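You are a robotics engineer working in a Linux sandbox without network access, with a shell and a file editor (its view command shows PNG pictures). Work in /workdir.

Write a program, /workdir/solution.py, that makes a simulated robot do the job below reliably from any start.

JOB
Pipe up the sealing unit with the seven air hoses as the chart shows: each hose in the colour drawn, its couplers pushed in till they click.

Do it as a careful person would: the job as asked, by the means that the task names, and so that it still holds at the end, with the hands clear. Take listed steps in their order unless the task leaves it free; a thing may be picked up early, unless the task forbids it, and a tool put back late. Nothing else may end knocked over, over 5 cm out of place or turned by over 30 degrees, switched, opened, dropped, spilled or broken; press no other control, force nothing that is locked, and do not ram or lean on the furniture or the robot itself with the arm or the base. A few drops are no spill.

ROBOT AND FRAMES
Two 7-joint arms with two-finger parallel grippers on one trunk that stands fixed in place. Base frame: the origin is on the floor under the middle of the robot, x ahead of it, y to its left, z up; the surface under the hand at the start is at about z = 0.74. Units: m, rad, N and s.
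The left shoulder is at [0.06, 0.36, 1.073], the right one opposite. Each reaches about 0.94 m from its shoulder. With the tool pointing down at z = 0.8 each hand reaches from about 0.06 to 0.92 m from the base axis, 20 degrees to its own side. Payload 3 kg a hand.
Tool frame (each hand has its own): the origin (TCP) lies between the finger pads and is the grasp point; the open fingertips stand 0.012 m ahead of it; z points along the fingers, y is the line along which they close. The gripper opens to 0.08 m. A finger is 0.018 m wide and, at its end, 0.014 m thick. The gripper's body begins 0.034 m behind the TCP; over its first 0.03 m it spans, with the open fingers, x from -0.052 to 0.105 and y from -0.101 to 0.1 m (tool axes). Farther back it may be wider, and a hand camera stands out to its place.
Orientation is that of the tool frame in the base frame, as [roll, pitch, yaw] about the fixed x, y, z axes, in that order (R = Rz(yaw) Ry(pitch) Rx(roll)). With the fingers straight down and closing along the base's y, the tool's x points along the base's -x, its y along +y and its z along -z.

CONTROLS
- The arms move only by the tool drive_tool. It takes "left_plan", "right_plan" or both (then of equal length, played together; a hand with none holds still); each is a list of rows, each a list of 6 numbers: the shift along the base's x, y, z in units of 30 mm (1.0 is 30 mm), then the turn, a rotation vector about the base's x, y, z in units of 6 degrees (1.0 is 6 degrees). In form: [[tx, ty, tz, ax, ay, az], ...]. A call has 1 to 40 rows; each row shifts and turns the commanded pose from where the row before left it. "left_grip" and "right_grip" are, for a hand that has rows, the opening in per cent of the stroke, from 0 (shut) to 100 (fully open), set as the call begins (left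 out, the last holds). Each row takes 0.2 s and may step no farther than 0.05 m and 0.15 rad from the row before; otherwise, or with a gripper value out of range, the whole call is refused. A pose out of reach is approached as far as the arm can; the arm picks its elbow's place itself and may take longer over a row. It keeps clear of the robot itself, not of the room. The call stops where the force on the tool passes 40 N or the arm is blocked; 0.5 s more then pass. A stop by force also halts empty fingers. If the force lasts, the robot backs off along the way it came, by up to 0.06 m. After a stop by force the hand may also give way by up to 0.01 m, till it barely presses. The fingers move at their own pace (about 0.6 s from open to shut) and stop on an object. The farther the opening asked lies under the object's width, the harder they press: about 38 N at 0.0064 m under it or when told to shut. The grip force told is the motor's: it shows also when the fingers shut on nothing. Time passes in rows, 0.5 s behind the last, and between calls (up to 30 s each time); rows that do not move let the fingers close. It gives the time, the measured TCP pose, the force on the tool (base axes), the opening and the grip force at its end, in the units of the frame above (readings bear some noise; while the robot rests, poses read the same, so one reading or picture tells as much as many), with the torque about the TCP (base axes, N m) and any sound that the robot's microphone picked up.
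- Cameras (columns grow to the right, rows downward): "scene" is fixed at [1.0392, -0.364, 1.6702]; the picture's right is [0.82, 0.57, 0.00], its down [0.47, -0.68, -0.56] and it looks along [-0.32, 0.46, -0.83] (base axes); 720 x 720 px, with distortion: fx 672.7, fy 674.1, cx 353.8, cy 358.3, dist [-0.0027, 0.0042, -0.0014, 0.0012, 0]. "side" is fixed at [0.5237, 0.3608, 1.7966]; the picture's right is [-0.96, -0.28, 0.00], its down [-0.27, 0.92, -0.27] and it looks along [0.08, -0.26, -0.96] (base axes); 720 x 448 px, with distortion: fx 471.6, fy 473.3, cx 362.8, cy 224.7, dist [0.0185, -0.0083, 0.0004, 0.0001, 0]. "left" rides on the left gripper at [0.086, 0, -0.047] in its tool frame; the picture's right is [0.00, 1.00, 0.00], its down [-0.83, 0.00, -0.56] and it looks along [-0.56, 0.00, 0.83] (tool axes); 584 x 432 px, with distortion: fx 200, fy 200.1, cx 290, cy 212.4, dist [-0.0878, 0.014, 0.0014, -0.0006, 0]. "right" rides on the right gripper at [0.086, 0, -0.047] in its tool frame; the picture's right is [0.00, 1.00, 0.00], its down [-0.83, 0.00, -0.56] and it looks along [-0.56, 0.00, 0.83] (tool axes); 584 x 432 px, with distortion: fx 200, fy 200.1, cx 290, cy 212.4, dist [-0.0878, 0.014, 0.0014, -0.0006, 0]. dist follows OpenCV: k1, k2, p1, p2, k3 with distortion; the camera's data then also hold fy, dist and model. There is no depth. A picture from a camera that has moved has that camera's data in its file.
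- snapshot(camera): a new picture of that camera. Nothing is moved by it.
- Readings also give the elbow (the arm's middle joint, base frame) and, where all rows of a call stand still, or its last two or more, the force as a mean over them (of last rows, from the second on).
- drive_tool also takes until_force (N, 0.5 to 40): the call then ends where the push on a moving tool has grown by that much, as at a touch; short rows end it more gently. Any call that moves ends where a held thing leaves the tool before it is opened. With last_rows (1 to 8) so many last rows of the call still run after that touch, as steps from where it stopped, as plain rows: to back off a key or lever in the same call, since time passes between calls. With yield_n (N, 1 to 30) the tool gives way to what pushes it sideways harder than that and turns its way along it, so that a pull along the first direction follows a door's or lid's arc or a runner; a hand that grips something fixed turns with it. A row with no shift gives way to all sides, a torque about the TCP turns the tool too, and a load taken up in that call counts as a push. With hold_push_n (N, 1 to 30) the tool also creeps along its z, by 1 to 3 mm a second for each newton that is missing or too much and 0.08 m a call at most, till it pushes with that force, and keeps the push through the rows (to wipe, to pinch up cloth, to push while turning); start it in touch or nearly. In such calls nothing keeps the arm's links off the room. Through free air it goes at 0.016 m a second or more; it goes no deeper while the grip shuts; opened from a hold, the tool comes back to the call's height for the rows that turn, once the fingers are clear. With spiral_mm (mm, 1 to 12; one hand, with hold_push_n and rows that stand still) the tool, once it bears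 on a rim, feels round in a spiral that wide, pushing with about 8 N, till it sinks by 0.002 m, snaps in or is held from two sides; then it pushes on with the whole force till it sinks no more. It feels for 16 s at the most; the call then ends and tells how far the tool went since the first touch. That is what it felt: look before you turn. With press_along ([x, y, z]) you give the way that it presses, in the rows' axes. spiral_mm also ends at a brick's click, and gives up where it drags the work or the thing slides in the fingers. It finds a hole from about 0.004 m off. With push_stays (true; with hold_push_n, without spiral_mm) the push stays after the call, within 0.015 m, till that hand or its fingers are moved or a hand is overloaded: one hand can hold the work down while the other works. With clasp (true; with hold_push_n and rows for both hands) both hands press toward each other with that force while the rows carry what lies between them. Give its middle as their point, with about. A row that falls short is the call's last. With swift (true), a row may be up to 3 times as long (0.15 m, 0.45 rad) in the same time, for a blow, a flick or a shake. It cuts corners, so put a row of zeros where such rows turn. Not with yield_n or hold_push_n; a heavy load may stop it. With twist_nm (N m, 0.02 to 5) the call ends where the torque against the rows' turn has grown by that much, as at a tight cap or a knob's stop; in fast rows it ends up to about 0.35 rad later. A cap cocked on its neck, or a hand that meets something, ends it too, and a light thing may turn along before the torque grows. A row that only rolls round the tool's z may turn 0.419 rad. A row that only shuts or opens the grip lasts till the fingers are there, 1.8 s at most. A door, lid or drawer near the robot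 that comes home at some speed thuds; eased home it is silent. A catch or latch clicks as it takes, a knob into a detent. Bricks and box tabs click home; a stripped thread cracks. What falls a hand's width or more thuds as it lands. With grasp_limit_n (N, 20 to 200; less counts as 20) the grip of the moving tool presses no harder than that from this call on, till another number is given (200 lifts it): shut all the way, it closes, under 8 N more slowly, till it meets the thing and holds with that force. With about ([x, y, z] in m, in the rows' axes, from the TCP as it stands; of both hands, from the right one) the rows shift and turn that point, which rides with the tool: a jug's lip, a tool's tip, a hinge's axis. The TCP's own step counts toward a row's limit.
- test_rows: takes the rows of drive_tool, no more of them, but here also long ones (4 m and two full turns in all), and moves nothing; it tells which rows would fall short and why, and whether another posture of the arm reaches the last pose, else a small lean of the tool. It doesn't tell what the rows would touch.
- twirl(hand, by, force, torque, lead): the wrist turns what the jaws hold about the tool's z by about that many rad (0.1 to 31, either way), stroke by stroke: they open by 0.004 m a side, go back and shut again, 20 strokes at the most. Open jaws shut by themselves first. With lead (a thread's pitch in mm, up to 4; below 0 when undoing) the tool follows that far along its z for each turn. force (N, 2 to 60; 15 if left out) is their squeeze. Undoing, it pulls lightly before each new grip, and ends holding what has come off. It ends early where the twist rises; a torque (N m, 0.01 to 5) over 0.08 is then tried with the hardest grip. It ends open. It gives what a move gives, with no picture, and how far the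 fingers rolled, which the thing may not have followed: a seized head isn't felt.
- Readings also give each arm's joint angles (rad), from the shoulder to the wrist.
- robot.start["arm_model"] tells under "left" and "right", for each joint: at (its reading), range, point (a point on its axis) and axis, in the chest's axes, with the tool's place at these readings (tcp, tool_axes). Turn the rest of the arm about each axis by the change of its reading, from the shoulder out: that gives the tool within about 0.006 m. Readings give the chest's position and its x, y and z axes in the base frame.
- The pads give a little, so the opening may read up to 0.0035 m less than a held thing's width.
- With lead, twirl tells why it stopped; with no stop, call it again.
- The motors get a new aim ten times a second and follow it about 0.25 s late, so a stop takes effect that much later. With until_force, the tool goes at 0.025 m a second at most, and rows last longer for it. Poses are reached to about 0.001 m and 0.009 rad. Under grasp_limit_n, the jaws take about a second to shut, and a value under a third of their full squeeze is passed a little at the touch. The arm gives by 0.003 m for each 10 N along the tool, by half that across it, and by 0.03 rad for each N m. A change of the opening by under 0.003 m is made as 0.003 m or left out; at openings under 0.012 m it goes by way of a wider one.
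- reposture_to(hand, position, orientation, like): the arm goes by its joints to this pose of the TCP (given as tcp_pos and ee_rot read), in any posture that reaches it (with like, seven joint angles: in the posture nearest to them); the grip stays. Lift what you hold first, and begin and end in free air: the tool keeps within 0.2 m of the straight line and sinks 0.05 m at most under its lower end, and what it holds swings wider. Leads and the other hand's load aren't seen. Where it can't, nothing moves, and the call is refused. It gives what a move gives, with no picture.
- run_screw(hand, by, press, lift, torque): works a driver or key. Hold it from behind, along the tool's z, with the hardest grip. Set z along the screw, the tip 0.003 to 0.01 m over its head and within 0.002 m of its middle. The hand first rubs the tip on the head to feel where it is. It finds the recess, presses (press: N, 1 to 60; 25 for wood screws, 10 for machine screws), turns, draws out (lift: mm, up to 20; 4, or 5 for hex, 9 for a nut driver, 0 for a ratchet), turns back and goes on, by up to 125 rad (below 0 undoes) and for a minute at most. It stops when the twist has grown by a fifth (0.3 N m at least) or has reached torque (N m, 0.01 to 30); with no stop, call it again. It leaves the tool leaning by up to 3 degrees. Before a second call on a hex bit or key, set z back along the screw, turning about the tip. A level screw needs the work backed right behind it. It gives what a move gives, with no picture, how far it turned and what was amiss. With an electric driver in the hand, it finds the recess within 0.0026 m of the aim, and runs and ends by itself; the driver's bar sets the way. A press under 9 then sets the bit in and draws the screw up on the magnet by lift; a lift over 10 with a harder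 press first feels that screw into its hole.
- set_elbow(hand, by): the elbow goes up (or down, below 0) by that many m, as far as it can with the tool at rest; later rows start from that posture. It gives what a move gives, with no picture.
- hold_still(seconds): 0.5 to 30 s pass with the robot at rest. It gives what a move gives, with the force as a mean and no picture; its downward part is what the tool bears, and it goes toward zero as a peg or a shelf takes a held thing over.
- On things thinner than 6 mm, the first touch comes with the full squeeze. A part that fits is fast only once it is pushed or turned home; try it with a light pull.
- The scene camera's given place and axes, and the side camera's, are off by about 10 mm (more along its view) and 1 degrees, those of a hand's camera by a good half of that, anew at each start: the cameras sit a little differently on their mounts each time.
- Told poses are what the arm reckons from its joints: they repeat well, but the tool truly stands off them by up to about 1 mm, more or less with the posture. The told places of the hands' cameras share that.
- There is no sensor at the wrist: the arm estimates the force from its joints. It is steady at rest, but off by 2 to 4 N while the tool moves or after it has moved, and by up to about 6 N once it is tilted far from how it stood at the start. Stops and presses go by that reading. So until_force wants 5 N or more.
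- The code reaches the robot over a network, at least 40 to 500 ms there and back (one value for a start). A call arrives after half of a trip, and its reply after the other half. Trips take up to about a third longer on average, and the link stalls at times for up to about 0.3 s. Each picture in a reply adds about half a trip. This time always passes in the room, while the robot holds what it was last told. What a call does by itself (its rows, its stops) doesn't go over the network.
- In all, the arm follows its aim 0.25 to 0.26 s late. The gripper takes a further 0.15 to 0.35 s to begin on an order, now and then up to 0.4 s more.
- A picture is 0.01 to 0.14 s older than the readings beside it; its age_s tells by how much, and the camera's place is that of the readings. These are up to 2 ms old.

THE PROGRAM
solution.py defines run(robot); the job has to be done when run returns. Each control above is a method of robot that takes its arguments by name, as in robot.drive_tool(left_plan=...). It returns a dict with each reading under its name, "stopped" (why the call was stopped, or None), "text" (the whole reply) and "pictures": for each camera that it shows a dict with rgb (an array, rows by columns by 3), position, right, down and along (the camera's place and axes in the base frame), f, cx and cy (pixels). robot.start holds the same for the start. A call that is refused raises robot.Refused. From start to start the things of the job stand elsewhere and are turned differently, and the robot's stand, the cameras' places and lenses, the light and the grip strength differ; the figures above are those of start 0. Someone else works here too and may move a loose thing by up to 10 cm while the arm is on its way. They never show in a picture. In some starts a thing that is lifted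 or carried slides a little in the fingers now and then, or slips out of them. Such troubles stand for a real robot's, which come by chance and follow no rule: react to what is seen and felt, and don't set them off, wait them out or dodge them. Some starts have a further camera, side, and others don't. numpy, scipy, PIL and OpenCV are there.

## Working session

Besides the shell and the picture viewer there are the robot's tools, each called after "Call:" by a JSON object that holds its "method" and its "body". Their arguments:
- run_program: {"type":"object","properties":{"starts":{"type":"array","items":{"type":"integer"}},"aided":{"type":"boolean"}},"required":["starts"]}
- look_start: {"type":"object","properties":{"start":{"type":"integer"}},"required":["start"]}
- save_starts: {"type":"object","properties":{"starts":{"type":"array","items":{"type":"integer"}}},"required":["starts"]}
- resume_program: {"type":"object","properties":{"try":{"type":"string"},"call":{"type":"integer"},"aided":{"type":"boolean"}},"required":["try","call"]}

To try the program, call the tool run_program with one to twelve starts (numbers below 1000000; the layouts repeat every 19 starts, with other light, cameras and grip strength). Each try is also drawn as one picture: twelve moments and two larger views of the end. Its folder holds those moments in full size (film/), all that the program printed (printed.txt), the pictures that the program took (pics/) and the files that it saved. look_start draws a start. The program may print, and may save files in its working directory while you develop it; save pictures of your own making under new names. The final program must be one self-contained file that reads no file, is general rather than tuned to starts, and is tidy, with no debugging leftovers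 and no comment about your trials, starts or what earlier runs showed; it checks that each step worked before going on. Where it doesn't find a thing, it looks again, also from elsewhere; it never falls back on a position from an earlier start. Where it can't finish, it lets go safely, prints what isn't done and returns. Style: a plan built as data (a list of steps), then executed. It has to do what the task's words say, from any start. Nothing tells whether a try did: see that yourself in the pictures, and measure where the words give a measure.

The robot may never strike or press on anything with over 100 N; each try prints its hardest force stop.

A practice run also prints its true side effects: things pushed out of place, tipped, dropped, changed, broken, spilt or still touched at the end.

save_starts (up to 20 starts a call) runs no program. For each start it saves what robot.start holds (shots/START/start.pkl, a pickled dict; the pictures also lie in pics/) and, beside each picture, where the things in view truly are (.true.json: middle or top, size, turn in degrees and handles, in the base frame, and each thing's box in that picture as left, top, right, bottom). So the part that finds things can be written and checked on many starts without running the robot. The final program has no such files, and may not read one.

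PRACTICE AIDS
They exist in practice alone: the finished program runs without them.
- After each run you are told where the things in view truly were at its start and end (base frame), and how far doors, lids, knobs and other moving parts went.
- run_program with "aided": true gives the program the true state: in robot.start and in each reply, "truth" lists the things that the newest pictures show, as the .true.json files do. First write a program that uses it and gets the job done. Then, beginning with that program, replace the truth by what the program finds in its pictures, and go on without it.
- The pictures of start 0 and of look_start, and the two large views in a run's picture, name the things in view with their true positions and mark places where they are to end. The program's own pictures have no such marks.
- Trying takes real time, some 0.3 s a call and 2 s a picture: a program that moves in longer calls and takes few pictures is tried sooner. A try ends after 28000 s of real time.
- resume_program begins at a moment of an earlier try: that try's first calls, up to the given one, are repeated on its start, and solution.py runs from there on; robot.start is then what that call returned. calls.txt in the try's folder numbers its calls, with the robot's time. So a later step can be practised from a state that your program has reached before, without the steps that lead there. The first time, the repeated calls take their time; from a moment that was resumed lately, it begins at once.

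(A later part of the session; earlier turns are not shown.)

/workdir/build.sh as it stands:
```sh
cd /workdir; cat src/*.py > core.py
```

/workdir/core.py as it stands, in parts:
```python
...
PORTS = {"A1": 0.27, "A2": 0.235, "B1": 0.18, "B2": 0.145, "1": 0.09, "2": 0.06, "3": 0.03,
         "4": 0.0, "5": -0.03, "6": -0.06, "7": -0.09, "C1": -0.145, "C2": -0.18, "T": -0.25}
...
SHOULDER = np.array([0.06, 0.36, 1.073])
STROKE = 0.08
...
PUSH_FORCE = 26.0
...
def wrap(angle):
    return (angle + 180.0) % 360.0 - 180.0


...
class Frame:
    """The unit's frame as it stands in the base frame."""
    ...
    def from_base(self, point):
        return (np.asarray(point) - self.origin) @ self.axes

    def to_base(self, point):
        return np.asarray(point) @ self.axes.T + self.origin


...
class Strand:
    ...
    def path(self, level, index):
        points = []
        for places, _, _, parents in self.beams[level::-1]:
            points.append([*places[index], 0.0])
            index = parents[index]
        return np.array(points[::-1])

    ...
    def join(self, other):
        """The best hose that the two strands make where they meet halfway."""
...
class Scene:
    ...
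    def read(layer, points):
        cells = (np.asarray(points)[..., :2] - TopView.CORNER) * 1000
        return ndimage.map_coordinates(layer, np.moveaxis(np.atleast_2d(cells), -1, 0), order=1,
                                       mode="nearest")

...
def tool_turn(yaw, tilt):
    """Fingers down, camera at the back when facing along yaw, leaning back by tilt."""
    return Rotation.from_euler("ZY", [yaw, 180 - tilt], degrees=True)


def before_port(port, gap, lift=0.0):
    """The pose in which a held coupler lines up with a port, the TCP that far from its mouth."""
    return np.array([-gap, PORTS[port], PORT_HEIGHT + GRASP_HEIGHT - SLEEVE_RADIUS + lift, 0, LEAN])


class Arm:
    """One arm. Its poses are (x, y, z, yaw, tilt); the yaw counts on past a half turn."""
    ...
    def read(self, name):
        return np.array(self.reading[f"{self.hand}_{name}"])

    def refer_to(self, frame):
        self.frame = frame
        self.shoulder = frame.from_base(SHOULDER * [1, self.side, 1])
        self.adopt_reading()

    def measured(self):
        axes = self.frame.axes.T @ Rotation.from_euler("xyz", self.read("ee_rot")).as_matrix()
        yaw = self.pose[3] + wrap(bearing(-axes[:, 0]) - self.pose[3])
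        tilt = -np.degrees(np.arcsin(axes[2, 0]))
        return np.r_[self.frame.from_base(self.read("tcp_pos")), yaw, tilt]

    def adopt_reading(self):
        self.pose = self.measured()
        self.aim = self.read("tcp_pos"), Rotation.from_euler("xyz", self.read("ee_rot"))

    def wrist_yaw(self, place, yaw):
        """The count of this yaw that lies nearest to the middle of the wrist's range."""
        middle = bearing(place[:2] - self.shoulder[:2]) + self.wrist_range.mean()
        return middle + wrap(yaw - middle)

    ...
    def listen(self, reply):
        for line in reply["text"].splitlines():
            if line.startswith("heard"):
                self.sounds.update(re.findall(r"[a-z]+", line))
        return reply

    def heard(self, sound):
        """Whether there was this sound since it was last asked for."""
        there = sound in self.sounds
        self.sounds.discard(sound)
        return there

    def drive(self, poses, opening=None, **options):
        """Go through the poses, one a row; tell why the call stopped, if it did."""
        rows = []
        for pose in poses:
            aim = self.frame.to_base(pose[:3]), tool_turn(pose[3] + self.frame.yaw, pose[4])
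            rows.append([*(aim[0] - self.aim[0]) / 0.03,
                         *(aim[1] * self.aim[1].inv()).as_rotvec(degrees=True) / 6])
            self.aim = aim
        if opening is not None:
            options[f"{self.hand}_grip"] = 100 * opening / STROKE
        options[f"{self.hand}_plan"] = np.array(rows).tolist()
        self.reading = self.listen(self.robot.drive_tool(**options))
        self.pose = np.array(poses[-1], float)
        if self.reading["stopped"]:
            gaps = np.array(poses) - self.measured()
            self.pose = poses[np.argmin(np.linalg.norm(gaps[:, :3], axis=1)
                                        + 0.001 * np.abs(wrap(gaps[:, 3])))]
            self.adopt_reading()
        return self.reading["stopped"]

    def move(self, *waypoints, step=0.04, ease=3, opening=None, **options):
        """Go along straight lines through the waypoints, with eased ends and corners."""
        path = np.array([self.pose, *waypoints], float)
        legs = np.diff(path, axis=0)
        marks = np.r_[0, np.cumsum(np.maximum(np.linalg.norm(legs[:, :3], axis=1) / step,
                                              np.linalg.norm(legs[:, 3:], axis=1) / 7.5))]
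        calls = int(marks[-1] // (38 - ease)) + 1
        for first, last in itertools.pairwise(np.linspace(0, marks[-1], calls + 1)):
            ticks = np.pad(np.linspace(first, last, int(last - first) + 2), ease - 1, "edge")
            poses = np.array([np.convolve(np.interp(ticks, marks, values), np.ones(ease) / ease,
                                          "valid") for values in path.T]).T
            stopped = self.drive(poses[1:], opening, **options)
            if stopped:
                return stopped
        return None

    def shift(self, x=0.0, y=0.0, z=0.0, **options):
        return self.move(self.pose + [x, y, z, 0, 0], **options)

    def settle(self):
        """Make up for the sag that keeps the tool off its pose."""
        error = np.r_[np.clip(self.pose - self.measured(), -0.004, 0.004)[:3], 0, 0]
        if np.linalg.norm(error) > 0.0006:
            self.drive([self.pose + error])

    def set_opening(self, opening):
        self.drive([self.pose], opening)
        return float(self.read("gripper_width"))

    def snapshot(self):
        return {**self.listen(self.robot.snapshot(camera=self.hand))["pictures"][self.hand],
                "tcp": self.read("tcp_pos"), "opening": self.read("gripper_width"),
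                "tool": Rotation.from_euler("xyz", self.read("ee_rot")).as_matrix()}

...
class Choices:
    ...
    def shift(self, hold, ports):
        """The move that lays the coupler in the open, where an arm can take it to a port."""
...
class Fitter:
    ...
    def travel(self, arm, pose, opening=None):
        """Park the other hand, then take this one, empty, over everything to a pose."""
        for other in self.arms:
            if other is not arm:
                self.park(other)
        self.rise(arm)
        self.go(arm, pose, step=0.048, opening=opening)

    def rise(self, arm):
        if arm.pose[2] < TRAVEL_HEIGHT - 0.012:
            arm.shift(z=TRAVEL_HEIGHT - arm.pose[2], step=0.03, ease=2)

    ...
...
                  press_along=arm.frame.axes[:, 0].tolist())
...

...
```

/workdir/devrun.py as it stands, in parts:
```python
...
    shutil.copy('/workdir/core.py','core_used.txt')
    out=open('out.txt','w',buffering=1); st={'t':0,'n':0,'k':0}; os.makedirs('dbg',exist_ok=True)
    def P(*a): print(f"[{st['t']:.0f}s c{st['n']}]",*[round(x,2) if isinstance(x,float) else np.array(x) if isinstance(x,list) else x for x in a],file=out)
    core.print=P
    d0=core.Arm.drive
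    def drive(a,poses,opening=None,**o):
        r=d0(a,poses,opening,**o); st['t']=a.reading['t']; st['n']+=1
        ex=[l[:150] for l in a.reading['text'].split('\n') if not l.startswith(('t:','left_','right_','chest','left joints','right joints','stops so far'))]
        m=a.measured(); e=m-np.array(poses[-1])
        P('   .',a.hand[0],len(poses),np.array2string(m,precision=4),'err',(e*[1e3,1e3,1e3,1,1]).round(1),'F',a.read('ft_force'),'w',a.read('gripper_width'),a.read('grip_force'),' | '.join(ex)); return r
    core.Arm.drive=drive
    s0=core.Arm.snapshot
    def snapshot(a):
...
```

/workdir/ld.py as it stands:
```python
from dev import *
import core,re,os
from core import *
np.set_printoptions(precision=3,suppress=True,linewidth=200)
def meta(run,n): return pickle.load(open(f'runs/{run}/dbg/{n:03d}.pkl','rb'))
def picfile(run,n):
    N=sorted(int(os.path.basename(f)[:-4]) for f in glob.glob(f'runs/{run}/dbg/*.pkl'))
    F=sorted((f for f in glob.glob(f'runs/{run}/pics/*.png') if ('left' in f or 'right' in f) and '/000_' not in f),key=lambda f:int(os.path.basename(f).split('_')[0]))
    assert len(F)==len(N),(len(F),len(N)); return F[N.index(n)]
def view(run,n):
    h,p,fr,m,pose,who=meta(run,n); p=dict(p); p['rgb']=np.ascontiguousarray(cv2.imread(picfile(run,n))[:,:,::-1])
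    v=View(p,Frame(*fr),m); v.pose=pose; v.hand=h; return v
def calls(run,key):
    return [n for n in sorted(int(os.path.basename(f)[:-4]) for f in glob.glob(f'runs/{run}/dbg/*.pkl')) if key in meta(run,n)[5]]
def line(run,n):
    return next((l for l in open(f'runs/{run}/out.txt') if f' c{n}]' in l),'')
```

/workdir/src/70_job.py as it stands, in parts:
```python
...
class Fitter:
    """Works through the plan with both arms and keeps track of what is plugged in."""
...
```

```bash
            arm.move(pose, step=0.048)

    def let_go(self, arm):
        arm.set_opening(max(arm.read("gripper_width") + 0.0055, 0.013))
        self.rise(arm)

    def recover(self):
        """Lay down whatever is still held, and get the hands clear."""
        for arm in self.arms:
            if arm.read("grip_force") > 10:
                if arm.read("gripper_width") > 0.001 and arm.pose[2] > 0.04:
                    place = [np.clip(arm.pose[0], -0.2, -0.15), arm.pose[1]]
                    arm.move(*(pose_at(place, z, arm.pose[3]) for z in (arm.pose[2], 0.04)))
                self.let_go(arm)
            self.rise(arm)

    # Looking.

    def find_unit(self):
        """Find the unit roughly by its buttons, then closely with each hand's camera."""
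        frame = Frame(*self.spot_unit())
        self.arms = [Arm(self.robot, hand, frame) for hand in SIDES]
        for arm in self.arms:
            for inward in (0.0, 0.05, 0.11):
                pictures = []
                for x, y, z, yaw, tilt in CALIBRATION_POSES:
                    self.travel(arm, [x, arm.side * (y - inward), z, arm.side * yaw, tilt], STROKE)
                    pictures.append(arm.snapshot())
                frame, arm.mount, sound = calibrate(pictures, arm.frame)
                if sound:
                    arm.refer_to(frame)
                    break
            else:
                raise Setback("the ports of the unit cannot be made out")

    def spot_unit(self):
        poses = [pose for picture in self.robot.start["pictures"].values()
                 for pose in unit_from_buttons(picture)]
        x, y, yaw = np.median(poses, 0)
        return x, y, TABLE_Z, yaw

    def survey(self, ys):
        """Look down on the table at these places along it; after setbacks, from others nearby."""
        x, aside, tilt = SURVEY_POSES[self.setbacks % len(SURVEY_POSES)]
        arms = sorted(self.arms, key=lambda arm: abs(arm.pose[1]))
        views = []
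        for y in sorted(ys, key=lambda y: -arms[0].side * y):
            pose = [x, y + aside, 0.22, 0, tilt]
            arm = next((arm for arm in arms if arm.reaches(pose)), None)
            if arm:
                self.travel(arm, pose, STROKE)
                views.append(arm.look())
        if not views:
            raise Setback("no hand can look at that place")
        return Scene(views, 0.33 if self.setbacks < 3 else 0.2)

    def inspect(self):
        """Look the finished piping over, and note the ports that may have come undone."""
        scene = self.survey((0.18, 0.0, -0.17))
        if any(coupler.score > 0.6 for coupler in scene.couplers):
            self.doubtful |= self.plugged
        for top in scene.tops:
            self.doubtful.update(port for port in find_ports(top.view, 0.004)
                                 if abs(PORTS[port] - top.view.origin[1]) < 0.1)

    # Handling.

    def check_hold(self, hold):
        """Look closely at what is to be taken, and correct the hold."""
        arm, hose, pose = hold.arm, hold.hose, hold.pose
        above = pose_at(pose[:3] + 0.03 * heading(pose[3]), TRAVEL_HEIGHT - 0.01, pose[3])
        if not arm.reaches(above):
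            above[:2] = pose[:2]
        self.travel(arm, above, hold.opening)
        scene = Scene([arm.look()], 0.25)
        if hold.point:
            offsets = np.arange(-0.012, 0.0121, 0.0005)
            shifts = np.outer(offsets, heading(pose[3] + 90))
            layer = cv2.GaussianBlur(scene.layers[hose.near.colour], (0, 0), 1.0)
            match = Scene.read(layer, hose.path[hold.point - 2:hold.point + 3] + shifts[:, None])
            best = np.argmax(match.mean(1) - 15 * np.abs(offsets))
            if match[best].mean() > 0.4:
                return replace(hold, pose=pose + [*shifts[best], 0, 0])
            return None
        for coupler in scene.couplers:
            if coupler.colour == hose.near.colour and coupler.overlaps(hose.near):
                better = Choices(self, scene, scene.strand(coupler, 0.06).alone()).grasp(arm)
                if better and better.cost < hold.cost + 1.2 + 0.5 * self.setbacks:
                    return better
        return None

    def take(self, planned):
        hold = self.check_hold(planned)
        self.shunned.append(planned.pose[:3])
        if not hold:
            raise Setback("the hose does not lie as it seemed to")
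        arm = hold.arm
        if abs(hold.pose[3] - arm.pose[3]) > 20:
            self.go(arm, pose_at(hold.pose, arm.pose[2], hold.pose[3]))
        self.go(arm, *(hold.pose + [0, 0, z, 0, 0] for z in (0.075, 0.028)), step=0.025, ease=2,
                opening=hold.opening)
        if self.sink(arm, hold.pose) > 0.0045:
            raise Setback("something lies under the fingers")
        width = arm.set_opening(0.0)
        low, high = (0.0012, 0.0042) if hold.point else (0.0115, 0.0142)
        if not low < width < high:
            raise Setback(f"the fingers closed to {1000 * width:.1f} mm")
        self.shunned.pop()
        return replace(hold, pose=pose_at(hold.pose, arm.measured()[2], hold.pose[3]))

    def carry(self, arm, *legs):
        width = arm.read("gripper_width")
        for leg in legs:
            self.go(arm, *leg.waypoints, step=leg.step, ease=leg.ease)
            if arm.read("gripper_width") < max(0.3 * width, width - 0.004):
                raise Setback("the hose slipped out of the fingers")

    def lay_down(self, arm, hold):
        if not hold.point:
            self.sink(arm, pose_at(arm.pose, hold.pose[2] + 0.002, arm.pose[3]))
        self.let_go(arm)

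    def press(self, arm, spiral):
        """Push what is held towards the unit, feeling for the port; tell whether it clicked."""
        arm.heard("snap")
        arm.drive([arm.pose] * 4, hold_push_n=PUSH_FORCE, spiral_mm=spiral,
                  press_along=arm.frame.axes[:, 0].tolist())
        return arm.heard("snap")

    def push_home(self, hold, port):
        """Push the held coupler into a port. If it jams, level it by how far its tip was off."""
        arm, offset = hold.arm, np.array([0, 0, hold.pose[2] - GRASP_HEIGHT + 0.0004, 0, 0])
        for _ in range(2):
            way = [before_port(port, 0.044, 0.003) + offset, before_port(port, 0.034) + offset]
            self.carry(arm, Leg(way, 0.015, 2))
            arm.settle()
            height = arm.measured()[2]
            self.doubtful.add(port)
            clicked = self.press(arm, 5)
            if not clicked:
                offset[4] += np.degrees((arm.measured()[2] - height) / COUPLER_PARTS[-1][1])
                self.carry(arm, Leg([arm.pose - [0.02, 0, 0, 0, 0]], 0.004, 1))
            self.doubtful.discard(port)
            if clicked:
                return True
        return False

    def feel_port(self, port):
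        """Feel for a coupler in a port, by its ferrule, and press it home if it is there."""
        arm = min(self.arms, key=lambda arm: (not arm.serves(port), abs(arm.pose[1] - PORTS[port])))
        self.travel(arm, before_port(port, 0.041, 0.066), 0.017)
        self.go(arm, before_port(port, 0.041, 0.024), ease=2)
        self.sink(arm, before_port(port, 0.041))
        there = arm.set_opening(0.0) > 0.0048
        home = there and (self.press(arm, 1) or port in self.plugged)
        self.doubtful.discard(port)
        if home:
            self.plugged.add(port)
            self.let_go(arm)
        else:
            print(f"port {port} is not plugged")
            self.plugged.discard(port)
            self.recover()

    def perform(self, step, move):
        hold = self.take(move.hold)
        arm, step.landing = hold.arm, move.landing[1]
        self.carry(arm, *move.legs)
        if not move.port:
            self.lay_down(arm, hold)
            self.shifts += 1
        elif self.push_home(hold, move.port):
            print(f"{step}: clicked into port {move.port}")
            self.plugged.add(move.port)
            self.shifts = self.setbacks = 0
            self.let_go(arm)
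        else:
            self.carry(arm, Leg([before_port(move.port, 0.09, 0.04)]))
            back = move.choices.shift(hold, [move.port])
            if back:
                step.landing = back.landing[1]
                self.carry(arm, Leg(back.legs[0].waypoints[1:]), back.legs[1])
                self.lay_down(arm, hold)
            raise Setback(f"no click at port {move.port}")

    # Choosing the next move.

    def plan_first_end(self):
        """Begin whichever step is easiest, or shift a hose so that one can be begun."""
        scene, waiting = self.survey((0.33, 0.0, -0.33)), self.steps(0)
        hoses, self.strangers = scene.hoses(), scene.couplers
        moves, shifts = {}, []
        for hose in hoses:
            choices = Choices(self, scene, hose)
            ends = (hose.near, hose.far or hose.near)
            holds = list(filter(None, (choices.grasp(arm) for arm in self.arms)))
            base = choices.burden() - 2 * sum(end.place[0] for end in ends) + 3.0 * (not hose.far)
            costs = {step: base + self.hindrance(step, hose, hoses)
                     for step in waiting if step.colour == hose.near.colour}
            for step, hold in itertools.product(costs, holds):
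                for port, mate in itertools.permutations(step.ports):
                    move = hold.arm.serves(port) and choices.first_end(hold, port, mate)
                    if move:
                        moves[move.dearer(costs[step])] = step
            if costs:
                step = min(costs, key=costs.get)
                needless = any(hand_fits(end.place, end.yaw, self.plugged) for end in ends)
                shifts.append((costs[step] + 0.5 + needless + 0.7 * self.shifts, choices, step))
        for extra, choices, step in sorted(shifts, key=lambda shift: shift[0]):
            move = all(extra < move.cost for move in moves) and choices.best_shift(step.ports)
            if move:
                moves[move.dearer(extra)] = step
        if not moves:
            raise Setback("no hose of a wanted colour can be taken")
        return moves[cheapest(moves)], cheapest(moves)

    def hindrance(self, step, hose, hoses):
        """How much harder the other steps get if this hose is now used for this step."""
        waiting, side = self.steps(0), np.sign(hose.path[:, 1].mean())
        covered = sum(under_loop(other.near.place, step.ports) for other in hoses
                      if other.near not in (hose.near, hose.far))
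        freed = max(under_loop(hose.near.place, other.ports) for other in waiting)
        spare = (sum(h.near.colour == step.colour and h.path[:, 1].mean() * side > 0 for h in hoses)
                 > 2 * sum(other.colour == step.colour and other.side == side for other in waiting))
        return (0.7 * covered - 0.8 * freed + 1.5 * (step.side != side and not spare)
                + 2 * abs(PORTS[step.ports[0]] - PORTS[step.ports[1]]))

    def plan_second_end(self, step):
        """Follow the step's hose from its port; plug in its free end, or first shift it."""
        anchor, port = sorted(step.ports, key=lambda port: port not in self.plugged)
        step.tries += 1
        landing = PORTS[anchor] if step.landing is None else step.landing
        scene = self.survey([0.35 * PORTS[anchor] + 0.65 * landing])
        root = Coupler(step.colour, port_mouth(anchor) - [0.016, 0, 0], 0.0)
        hose = next(h for h in scene.hoses([root], self.strangers) if h.near is root).reversed()
        step.landing = hose.near.place[1]
        if not hose.near.score and (not self.setbacks or abs(step.landing - landing) > 0.15):
            raise Setback(f"the free end of the {step} is not in sight")
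        choices = Choices(self, scene, replace(hose, far=None), anchor)
        holds = filter(None, (choices.grasp(arm) for arm in self.arms if arm.serves(port)))
        move = cheapest(choices.second_end(hold, port) for hold in holds)
        if not move or move.cost > 1.7:
            shift = choices.best_shift([port])
            move = cheapest([move, shift and shift.dearer(0.3 + 0.7 * self.shifts)])
        if not move:
            raise Setback(f"the free end of the {step} cannot be taken")
        return step, move

    def advance(self):
        """Do the next thing that the plan needs; tell whether anything was left to do."""
        if any([arm.heard("pop") for arm in self.arms]):
            self.doubtful |= self.plugged
        begun = min(self.steps(1), key=lambda step: step.tries, default=None)
        if self.doubtful:
            for port in sorted(self.doubtful, key=PORTS.get):
                self.feel_port(port)
        elif begun and (begun.tries < 8 or not self.steps(0)):
            self.perform(*self.plan_second_end(begun))
        elif self.steps(0):
            self.perform(*self.plan_first_end())
        else:
            return False
        return True

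    def execute(self):
        self.find_unit()
        inspections = 2
        for _ in range(MOST_MOVES):
            try:
                if not self.advance():
                    if inspections:
                        inspections -= 1
                        self.inspect()
                    if not self.doubtful:
                        return
            except (Setback, self.robot.Refused) as setback:
                print("trying again:", setback)
                self.setbacks += 1
                self.recover()


def run(robot):
    plan = [Step((one, other), colour) for one, other, colour in CHART]
    fitter = Fitter(robot, plan)
    try:
        fitter.execute()
    except (Setback, robot.Refused) as setback:
        print("giving up:", setback)
        fitter.recover()
    for arm in fitter.arms:
        fitter.park(arm)
    for step in plan:
        if step not in fitter.steps(2):
            print("not done:", step)
E
sed -i 's/^MOST_MOVES = 60/MOST_MOVES = 60\n\n# Looking: poses of the left hand, and x, offset in y and tilt for views of the table.\nCALIBRATION_POSES = ((-0.15, 0.24, 0.2, 0, -12), (-0.08, 0.17, 0.16, 0, 0),\n                     (-0.05, 0.17, 0.14, 20, 30), (-0.08, 0.2, 0.12, -40, 15))\nSURVEY_POSES = ((-0.135, 0.0, -12), (-0.135, 0.06, -12), (-0.135, -0.06, -12),\n                (-0.2, 0.0, -8), (-0.09, 0.12, -16), (-0.09, -0.12, -16))\n/' src/00_head.py
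python3 - <<'E'
s=open('/workdir/devrun.py').read()
s=s.replace("    i0=core.Fitter.__init__","""    p0=core.Fitter.perform
    def perform(f,step,m):
        P('MOVE',m.hold.arm.hand[0],step.colour,m.port or 'shift',len(f.plugged&set(step.ports)),'cost %.2f hold %.2f'%(m.cost,m.hold.cost),m.hold.point,m.hold.pose[[0,1,3]],'->',m.landing[:2]); return p0(f,step,m)
    core.Fitter.perform=perform
    fp=core.Fitter.feel_port
    def feel(f,p): P('FEEL',p); return fp(f,p)
    core.Fitter.feel_port=feel
    a0=core.Fitter.advance
    def advance(f):
        pickle.dump(dict(t=st['t'],plugged=f.plugged,plan=[(s.landing,s.tries) for s in f.plan],arms=[(np.r_[a.frame.origin,a.frame.yaw],a.mount,a.pose,a.sounds) for a in f.arms]),open(f"dbg/{st['n']:03d}.state",'wb'))
        if os.path.exists('/workdir/ABORT') or st['t']>st.get('until',2500): raise KeyError('abort')
        return a0(f)
    core.Fitter.advance=advance
    if hook: hook(core,st,P)
    i0=core.Fitter.__init__""")
s=s.replace("def run(robot):","def run(robot,hook=None):")
s=s[:s.index("    if os.path.exists('/workdir/FINALSURVEY')")]
s=s.replace("    t0=core.Fitter.take","""    v0=core.Fitter.survey
    def survey(f,ys):
        sc=v0(f,ys)
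        if sys._getframe(1).f_code.co_name=='inspect': cv2.imwrite('dbg/end.jpg',dev.sceneimg(sc)[120:570,60:1220])
        return sc
    core.Fitter.survey=survey
    t0=core.Fitter.take""")
s=s.replace("print('plugged',len(f.plugged))","print('plugged',len(f.plugged))")
open('/workdir/devrun.py','w').write(s)
E
cat > t14.py <<'E'
from dev import *
import core,time
from core import *
np.set_printoptions(precision=3,suppress=True,linewidth=200)
cal=pickle.load(open('cal.pkl','rb'))
class R: pass
for s in range(19,38,2):
    r=R(); r.start=pickle.load(open(f'shots/{s-19}/start.pkl','rb'))
    f=Fitter(r,[Step((a,b),c) for a,b,c in CHART]); f.arms=[Arm(r,h,Frame(*cal[s,h][0])) for h in SIDES]
    sc=Scene([View(cal[s,h][2][0],Frame(*cal[s,h][0]),cal[s,h][1]) for h in SIDES])
    f.survey=lambda ys:sc
    t=time.time(); st,m=f.plan_first_end()
    print(s-19,len(sc.couplers),st,m.port,m.hold.arm.hand,m.hold.pose,m.hold.point,round(m.hold.cost,2),round(m.cost,2),m.landing,round(time.time()-t,1))
E
sh build.sh; python3 t14.py; python3 t11.py | head -4
cat > t18.py <<'E'
from ld import *
for run in ('010_start2','010_start10','010_start18'):
    for n in calls(run,'survey')[-6:]:
        v=view(run,n); print(run,n,v.pose[1],list(find_ports(v,.004)))
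E
python3 t18.py
```

```text
0 14 black hose from 1 to B2 None left [-0.041  0.371  0.014 -1.804 10.   ] 52 0.04 0.31 [-0.17  0.09  0.  ] 3.4
2 14 blue hose from 7 to C1 7 right [-0.119 -0.153  0.015 57.    10.   ] None 0.07 1.49 [-0.195 -0.316  0.   ] 3.4
4 14 black hose from 1 to B2 B2 left [ -0.086   0.271   0.015 -49.25   10.   ] None 0.48 0.67 [-0.222 -0.05   0.   ] 3.9
6 15 blue hose from 7 to C1 C1 right [ -0.234  -0.161   0.015 103.     10.   ] None 0.11 0.4 [-0.186  0.2    0.   ] 3.7
8 14 blue hose from 7 to C1 C1 right [-0.205 -0.157  0.015 97.    10.   ] None 0.2 1.03 [-0.222  0.08   0.   ] 3.7
10 14 black hose from 1 to B2 B2 left [ -0.159   0.129   0.015 -59.75   10.   ] None 0.16 0.65 [-0.248 -0.02   0.   ] 3.4
12 14 black hose from 1 to B2 1 left [ -0.16    0.134   0.015 -78.5    10.   ] None 0.09 0.75 [-0.19   0.405  0.   ] 4.3
14 13 blue hose from 7 to C1 7 right [ -0.242  -0.225   0.015 123.5    10.   ] None 0.35 1.23 [-0.248 -0.285  0.   ] 3.4
16 14 blue hose from 7 to C1 7 right [ -0.157  -0.104   0.015 103.     10.   ] None 0.15 2.18 [-0.219 -0.375  0.   ] 4.4
18 14 black hose from 1 to B2 1 left [  -0.135    0.11     0.015 -123.      10.   ] None 0.14 0.41 [-0.194  0.345  0.   ] 3.7
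missed []
black 0 92 [-0.46  0.17 -0.16  1.08] [0.67 1.13 9.69 0.13] [ 4.22  5.53 88.25] 0.42
black 0.6 42 [-0.69 -0.03  1.14  1.01] [0.6  0.64 1.37 0.12] [2.13 1.38 3.87] 0.78
black 1.1 51 [-3.23  0.63  0.78  0.41] [ 2.67  1.91 11.37  0.19] [ 9.46  9.25 74.28] 0.17
010_start2 257 -0.33 []
010_start2 259 0.0 ['A1', '4', 'T']
010_start2 262 0.33 ['A1']
010_start2 276 0.0685 ['4']
010_start2 290 0.17 ['T']
010_start2 292 -0.17 ['T']
010_start10 255 -0.33 ['6']
010_start10 257 0.0 ['6', 'C2']
010_start10 260 0.33 []
010_start10 275 -0.03699999999999999 ['6', 'T']
010_start10 289 0.17 ['T']
010_start10 292 -0.17 []
010_start18 307 0.0 ['A1', '4']
010_start18 310 -0.33 ['4']
010_start18 325 0.088 ['4']
010_start18 335 0.17 ['4']
010_start18 349 0.17 ['T']
010_start18 352 -0.17 ['3', 'T']
```

```bash
cd /workdir; sed -n '83,87p' runs/010_start0/calls.txt | cut -c1-150; python3 - <<'E'
s=open('/workdir/src/70_job.py').read()
s=s.replace("""                                 if abs(PORTS[port] - top.view.origin[1]) < 0.1)""","""                                 if abs(PORTS[port] - top.view.origin[1]) < 0.1 and port != "T")""")
open('/workdir/src/70_job.py','w').write(s)
from ld import *
run='010_start0'; A={}
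for n in calls(run,'survey'): m=meta(run,n); A[m[0]]=(m[2],m[3],np.zeros(5),set())
pickle.dump(dict(t=197,plugged={'7','C1','B2'},plan=[(0.,0)]*7,arms=[A['left'],A['right']]),open(f'runs/{run}/dbg/085.state','wb'))
E
sh build.sh
cat > res.py <<'E'
import sys,pickle; sys.path.insert(0,'/workdir')
import devrun, numpy as np
def resumed(robot,run,n,seconds,more=None):
    S=pickle.load(open(f'/workdir/runs/{run}/dbg/{n:03d}.state','rb'))
    if 'arm_model' not in robot.start: robot.start['arm_model']=pickle.load(open('/workdir/shots/0/start.pkl','rb'))['arm_model']
    def hook(core,st,P):
        st['until']=S['t']+seconds
        def find(f):
            f.arms=[]
            for h,(fr,m,pose,snd) in zip(core.SIDES,S['arms']):
                a=core.Arm(robot,h,core.Frame(*fr)); a.mount=m; a.pose=pose; a.sounds=snd; a.adopt_reading(); f.arms.append(a)
            f.plugged|=S['plugged']
            for s,(l,t) in zip(f.plan,S['plan']): s.landing,s.tries=l,t
            if more: more(f)
        core.Fitter.find_unit=find
    devrun.run(robot,hook)
E
cat > solution.py <<'E'
import sys; sys.path.insert(0,'/workdir')
from res import resumed
def run(robot): resumed(robot,'010_start0',85,230,lambda f:f.doubtful.update(('7','6','B2')))
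E
```

```text
83 193.8 s drive_tool
84 195.2 s drive_tool
85 196.7 s drive_tool
86 198.9 s drive_tool
87 199.1 s snapshot
```

Call:
{"method": "resume_program", "body": {"try": "010_start0", "call": 85}}

```text
start 0: the program ran to its end; ended at 278 s after 26 calls; force stops 0; side effects: none; picture: runs/014_start0/film.png
truly, at the start (base frame, m): black air hose middle [0.445, 0.377, 0.743]; black coupler middle [0.458, 0.251, 0.747], turned -164.0 degrees; black coupler middle [0.501, 0.264, 0.747], turned -164.0 degrees; blue air hose middle [0.616, -0.251, 0.743]; blue coupler middle [0.553, -0.141, 0.747], turned -169.0 degrees; blue coupler middle [0.595, -0.126, 0.747], turned 124.0 degrees; black air hose middle [0.716, 0.278, 0.743]; black coupler middle [0.681, 0.156, 0.747], turned 0.0 degrees; black coupler middle [0.726, 0.151, 0.747], turned 153.0 degrees; blue air hose middle [0.637, 0.373, 0.743]; blue coupler middle [0.576, 0.262, 0.747], turned 137.0 degrees; blue coupler middle [0.619, 0.248, 0.747], turned 136.0 degrees; yellow air hose middle [0.55, -0.108, 0.743]; yellow coupler middle [0.61, -0.014, 0.747], turned 147.0 degrees; yellow coupler middle [0.652, -0.029, 0.747], turned 130.0 degrees; black air hose middle [0.724, -0.274, 0.743]
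truly, at the end (base frame, m): black air hose middle [0.445, 0.377, 0.743]; black coupler middle [0.458, 0.251, 0.747], turned -164.0 degrees; black coupler middle [0.501, 0.264, 0.747], turned -164.0 degrees; blue air hose middle [0.626, -0.111, 0.77]; blue coupler middle [0.748, -0.145, 0.782], turned 90.0 degrees; blue coupler middle [0.748, -0.09, 0.782], turned -92.0 degrees; black air hose middle [0.526, 0.158, 0.74]; black coupler middle [0.748, 0.145, 0.782], turned -90.0 degrees; black coupler middle [0.388, 0.173, 0.615], turned -148.0 degrees; blue air hose middle [0.634, 0.368, 0.743]; blue coupler middle [0.582, 0.249, 0.747], turned 154.0 degrees; blue coupler middle [0.602, 0.254, 0.747], turned -16.0 degrees; yellow air hose middle [0.554, -0.114, 0.743]; yellow coupler middle [0.609, -0.014, 0.747], turned 3.0 degrees; yellow coupler middle [0.652, -0.029, 0.747], turned 151.0 degrees; black air hose middle [0.724, -0.274, 0.743]
CRASH
plugged 3
```

```bash
cd /workdir; cut -c1-260 runs/014_start0/out.txt
```

```text
[0s c0] FEEL 7
[200s c1]    . l 11 [-0.2007  0.4993  0.2707  0.0224  0.2292] err [-0.7 -0.7  0.7  0.   0.2] F [ 0.8  1.1 -0.2] w 0.0188 0.1 
[203s c2]    . r 12 [-0.0408 -0.0896  0.1152 -0.0938  9.683 ] err [ 0.2  0.4 -0.4 -0.1 -0.3] F [0.9 0.7 1.1] w 0.0171 0.1 
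[204s c3]    . r 3 [-0.0408 -0.0897  0.0739 -0.0938  9.7976] err [ 0.2  0.3  0.3 -0.1 -0.2] F [-0.3  0.8  0.5] w 0.0171 0.0 
[207s c4]    . r 9 [-0.0413 -0.0899  0.0494 -0.0938  9.7976] err [-0.3  0.1 -0.2 -0.1 -0.2] F [1.2 0.6 0.6] w 0.0171 0.1 
[208s c5]    . r 1 [-0.0412 -0.0899  0.0496 -0.0938  9.7976] err [-0.2  0.1  0.  -0.1 -0.2] F [1.5 0.4 0.8] w 0.0053 38.0 
[225s c6]    . r 4 [-0.0416 -0.0895  0.0495 -0.2657  9.683 ] err [-0.6  0.5 -0.1 -0.3 -0.3] F [-7.5 -0.7  0.3] w 0.0056 38.1 the right tool went since the first touch: [-0.0004, 0.0002, 0.0001]
[227s c7]    . r 1 [-0.0416 -0.0896  0.0495 -0.2657  9.683 ] err [-0.6  0.4 -0.1 -0.3 -0.3] F [0.5 0.4 0.2] w 0.0134 0.0 
[228s c8]    . r 4 [-0.0391 -0.0901  0.1257 -0.0938  9.7976] err [ 1.9 -0.1  0.7 -0.1 -0.2] F [1.9 0.2 0.5] w 0.0134 0.0 
[228s c8] FEEL 6
[230s c9]    . r 3 [-0.039  -0.0599  0.1163 -0.0938  9.7976] err [ 2.   0.1  0.7 -0.1 -0.2] F [1.  0.  1.4] w 0.0174 0.1 
[231s c10]    . r 3 [-0.0386 -0.0602  0.0746 -0.0938  9.9122] err [ 2.4 -0.2  1.  -0.1 -0.1] F [1.2 0.7 0.6] w 0.0174 0.0 
[234s c11]    . r 9 [-0.0387 -0.0602  0.0504 -0.0938  9.9122] err [ 2.3 -0.2  0.8 -0.1 -0.1] F [-0.5  0.7 -0.4] w 0.0174 0.0 
[235s c12]    . r 1 [-0.0387 -0.0603  0.0505 -0.0938  9.9122] err [ 2.3 -0.3  0.9 -0.1 -0.1] F [-0.4  0.7 -0.4] w 0.0 29.8 
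[235s c12] port 6 is not plugged
[236s c13]    . r 1 [-0.0387 -0.0603  0.0505 -0.0938  9.9122] err [ 2.3 -0.3  0.9 -0.1 -0.1] F [-0.5  0.7 -0.3] w 0.0129 0.0 
[237s c14]    . r 4 [-0.0394 -0.0597  0.1259  0.0314  9.9122] err [ 1.6  0.3  0.9  0.  -0.1] F [ 0.   1.4 -1.6] w 0.0129 0.0 
[237s c14] FEEL B2
[241s c15]    . r 13 [-0.1973 -0.4996  0.2708  0.2606  0.2292] err [2.7 0.4 0.8 0.3 0.2] F [ 2.5  1.3 -0.3] w 0.0129 0.0 
[244s c16]    . l 11 [-0.0414  0.1448  0.1159  0.0224 10.0268] err [-0.4 -0.2  0.3  0.   0. ] F [-1.3  1.1 -0.6] w 0.0188 0.1 
[245s c17]    . l 3 [-0.042   0.1448  0.0732  0.0224 10.1414] err [-1.  -0.2 -0.4  0.   0.1] F [-1.4  1.9 -1.3] w 0.0188 0.0 
[248s c18]    . l 9 [-0.0415  0.1451  0.0501  0.0224 10.1414] err [-0.5  0.1  0.5  0.   0.1] F [-1.6  0.6 -0.5] w 0.0188 0.1 
[249s c19]    . l 1 [-0.0416  0.1448  0.0501 -0.0349 10.1414] err [-0.6 -0.2  0.5 -0.   0.1] F [-1.2  0.1 -0.3] w 0.0056 38.5 
[266s c20]    . l 4 [-0.042   0.1452  0.0504  0.0224  9.5684] err [-1.   0.2  0.8  0.  -0.4] F [-8.4  2.8 -0.7] w 0.0053 38.2 the left tool went since the first touch: [-0.0004, 0.0004, 0.0003]
[268s c21]    . l 1 [-0.042   0.1452  0.0505  0.0224  9.5684] err [-1.   0.2  0.9  0.  -0.4] F [ 0.5  2.1 -0.5] w 0.0134 0.1 
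[270s c22]    . l 4 [-0.0386  0.1449  0.1271 -0.0349 10.0841] err [ 2.4 -0.1  2.1 -0.   0.1] F [-0.4  1.5 -0.6] w 0.0134 0.0 
[272s c23]    . l 6 [ -0.1324   0.051    0.2226   0.0224 -11.8029] err [2.6 0.2 2.6 0.  0.2] F [ 0.7  3.3 -0.4] w 0.0795 0.1 
[272s c24] trying again: the free end of the black hose from 1 to B2 is not in sight
[278s c25]    . l 6 [ -0.1331   0.2238   0.2219  -0.1028 -11.9175] err [ 1.9  0.2  1.9 -0.1  0.1] F [-0.3  0.3 -1.8] w 0.0795 0.1 
[278s c26] MOVE l black shift 1 cost 1.25 hold 0.58 32 [ -0.318   0.162 -14.165] -> [-0.23  0.15]
[278s c26] CRASH Traceback (most recent call last):
  File "/workdir/devrun.py", line 60, in run
    try: core.run(robot)
         ~~~~~~~~^^^^^^^
  File "/workdir/core.py", line 1324, in run
    fitter.execute()
    ~~~~~~~~~~~~~~^^
  File "/workdir/core.py", line 1308, in execute
    if not self.advance():
           ~~~~~~~~~~~~^^
  File "/workdir/devrun.py", line 53, in advance
    return a0(f)
  File "/workdir/core.py", line 1296, in advance
    self.perform(*self.plan_second_end(begun))
    ~~~~~~~~~~~~^^^^^^^^^^^^^^^^^^^^^^^^^^^^^^
  File "/workdir/devrun.py", line 44, in perform
    P('MOVE',m.hold.arm.hand[0],step.colour,m.port or 'shift',len(f.plugged&set(step.ports)),'cost %.2f hold %.2f'%(m.cost,m.hold.cost),m.hold.point,m.hold.pose[[0,1,3]],'->',m.landing[:2]); return p0(f,step,m)
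                                                                                                                                                                                                      ~~^^^^^^^^^^
  File "/workdir/core.py", line 1204, in perform
    hold = self.take(move.hold)
  File "/workdir/devrun.py", line 39, in take
    cv2.polylines(st['im'],[cv2.convexHull(np.array([dev.tpx(p) for p in R]))],True,(0,255,0),1); cv2.imwrite(st['f'],st['im'][120:570,60:1220])
                                                     ~~~~~~~^^^
  File "/workdir/dev.py", line 39, in tpx
    p=np.asarray(p); return (int(round(1279-(p[1]+0.64)*1000)),int(round(619-(p[0]+0.42)*1000)))
                                 ~~~~~^^^^^^^^^^^^^^^^^^^^^^^
TypeError: type numpy.ndarray doesn't define __round__ method

[278s c26] END 3 cpu 8.4
```

```bash
cd /workdir; cat > ed.py <<'E'
def sub(f,a,b):
    s=open(f).read(); assert s.count(a)==1,(f,a,s.count(a)); open(f,'w').write(s.replace(a,b))
def between(f,a,b,new):
    s=open(f).read(); i=s.index(a); j=s.index(b,i); open(f,'w').write(s[:i]+new+s[j:])
E
python3 - <<'E'
from ed import *
f='src/50_arm.py'
between(f,"    def refer_to","    def measured","""    def refer_to(self, frame):
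        self.frame = frame
        self.shoulder = frame.from_base(SHOULDER * [1, self.side, 1])
        self.pose = self.measured()

""")
between(f,"    def adopt_reading","    def wrist_yaw","")
between(f,"    def drive(","    def move(",'''    def send(self, rows, opening, options):
        options = {**options, f"{self.hand}_plan": np.array(rows).tolist()}
        if opening is not None:
            options[f"{self.hand}_grip"] = 100 * min(opening / STROKE, 1.0)
        self.reading = self.listen(self.robot.drive_tool(**options))
        return self.reading["stopped"]

    def stay(self, rows, opening=None, **options):
        self.send(np.zeros((rows, 6)), opening, options)
        self.pose = self.measured()

    def drive(self, poses, opening=None, **options):
        """Go through the poses, one a row; tell why the call stopped, if it did.

        The rows count from the measured pose, which makes up for the arm's sag.
        """
        last, rows = (self.read("tcp_pos"), Rotation.from_euler("xyz", self.read("ee_rot"))), []
        for pose in poses:
            aim = self.frame.to_base(pose[:3]), tool_turn(pose[3] + self.frame.yaw, pose[4])
            rows.append([*(aim[0] - last[0]) / 0.03,
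                         *(aim[1] * last[1].inv()).as_rotvec(degrees=True) / 6])
            last = aim
        stopped = self.send(rows, opening, options)
        self.pose = np.array(poses[-1], float)
        gaps = np.array(poses) - self.measured()
        gaps = np.linalg.norm(gaps[:, :3], axis=1) + 0.002 * np.abs(wrap(gaps[:, 3:])).sum(1)
        if stopped or gaps[-1] > 0.01:
            self.pose = poses[gaps.argmin()]
            self.pose = self.measured()
        return stopped

''')
between(f,"    def settle(","    def snapshot",'''    def settle(self):
        if np.linalg.norm((self.pose - self.measured())[:3]) > 0.0007:
            self.drive([self.pose])

    def set_opening(self, opening):
        self.stay(1, opening)
        return float(self.read("gripper_width"))

''')
f='src/70_job.py'
between(f,"    def press(","    def push_home","")
sub(f,"""            clicked = self.press(arm, 5)
""","""            arm.heard("snap")
            arm.stay(4, hold_push_n=PUSH_FORCE, spiral_mm=5,
                     press_along=arm.frame.axes[:, 0].tolist())
            clicked = arm.heard("snap")
""")
between(f,"        there = arm.set_opening(0.0) > 0.0048","            self.plugged.add(port)",'''        there = arm.set_opening(0.0) > 0.0042
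        arm.heard("snap")
        if there:
            arm.shift(x=0.014, step=0.0008, ease=1, until_force=PUSH_FORCE + 6)
        self.doubtful.discard(port)
        if there and (arm.heard("snap") or port in self.plugged):
''')
s=open(f).read().replace("before_port(port, 0.041","before_port(port, 0.04"); open(f,'w').write(s)
f='devrun.py'
between(f,"    d0=core.Arm.drive","    s0=core",'''    d0=core.Arm.drive; e0=core.Arm.send
    def send(a,rows,opening,o):
        r=e0(a,rows,opening,o); st['t']=a.reading['t']; st['n']+=1
        ex=[l[:130] for l in a.reading['text'].split('\\n') if not l.startswith(('t:','left_','right_','chest','left joints','right joints','stops so far'))]
        m=a.measured(); e=m-st.pop('aim',a.pose); e[3]=core.wrap(e[3])
        P('   .',a.hand[0],len(rows),np.array2string(m,precision=4),'err',(e*[1e3,1e3,1e3,1,1]).round(1),'F',a.read('ft_force'),'w',a.read('gripper_width'),a.read('grip_force'),' | '.join(ex)); return r
    def drive(a,poses,*k,**o): st['aim']=np.array(poses[-1]); return d0(a,poses,*k,**o)
    core.Arm.drive=drive; core.Arm.send=send
''')
sub(f,"for p in R]","for p in R.reshape(-1,3)]")
sub('res.py',"a.adopt_reading()","a.pose=a.measured()")
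E
sh build.sh
cat > solution.py <<'E'
import sys; sys.path.insert(0,'/workdir')
from res import resumed
from core import *
def more(f):
    a=f.arms[1]; f.travel(a,before_port('7',.04,.066),.017); a.move(before_port('7',.04),step=.015); a.set_opening(0); a.shift(x=-.0045,step=.001); a.set_opening(.014); f.rise(a)
def run(robot): resumed(robot,'010_start0',85,260,more)
E
```

```text
(no output)
```

Call:
{"method": "resume_program", "body": {"try": "010_start0", "call": 85}}

```text
start 0: the program ran to its end; ended at 470 s after 97 calls; force stops 0; side effects: none; picture: runs/015_start0/film.png
truly, at the start (base frame, m): black air hose middle [0.445, 0.377, 0.743]; black coupler middle [0.458, 0.251, 0.747], turned -164.0 degrees; black coupler middle [0.501, 0.264, 0.747], turned -164.0 degrees; blue air hose middle [0.616, -0.251, 0.743]; blue coupler middle [0.553, -0.141, 0.747], turned -169.0 degrees; blue coupler middle [0.595, -0.126, 0.747], turned 124.0 degrees; black air hose middle [0.716, 0.278, 0.743]; black coupler middle [0.681, 0.156, 0.747], turned 0.0 degrees; black coupler middle [0.726, 0.151, 0.747], turned 153.0 degrees; blue air hose middle [0.637, 0.373, 0.743]; blue coupler middle [0.576, 0.262, 0.747], turned 137.0 degrees; blue coupler middle [0.619, 0.248, 0.747], turned 136.0 degrees; yellow air hose middle [0.55, -0.108, 0.743]; yellow coupler middle [0.61, -0.014, 0.747], turned 147.0 degrees; yellow coupler middle [0.652, -0.029, 0.747], turned 130.0 degrees; black air hose middle [0.724, -0.274, 0.743]
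truly, at the end (base frame, m): black air hose middle [0.445, 0.377, 0.743]; black coupler middle [0.458, 0.251, 0.747], turned -164.0 degrees; black coupler middle [0.501, 0.264, 0.747], turned -164.0 degrees; blue air hose middle [0.625, -0.113, 0.77]; blue coupler middle [0.748, -0.145, 0.782], turned 90.0 degrees; blue coupler middle [0.746, -0.09, 0.782], turned -113.0 degrees; black air hose middle [0.632, 0.116, 0.758]; black coupler middle [0.748, 0.145, 0.782], turned -91.0 degrees; black coupler middle [0.748, 0.09, 0.782], turned 90.0 degrees; blue air hose middle [0.634, 0.365, 0.743]; blue coupler middle [0.583, 0.249, 0.747], turned 122.0 degrees; blue coupler middle [0.603, 0.246, 0.747], turned -28.0 degrees; yellow air hose middle [0.555, -0.114, 0.743]; yellow coupler middle [0.609, -0.014, 0.747], turned 65.0 degrees; yellow coupler middle [0.652, -0.029, 0.747], turned 56.0 degrees; black air hose middle [0.573, -0.133, 0.768]
CRASH
plugged 5
```

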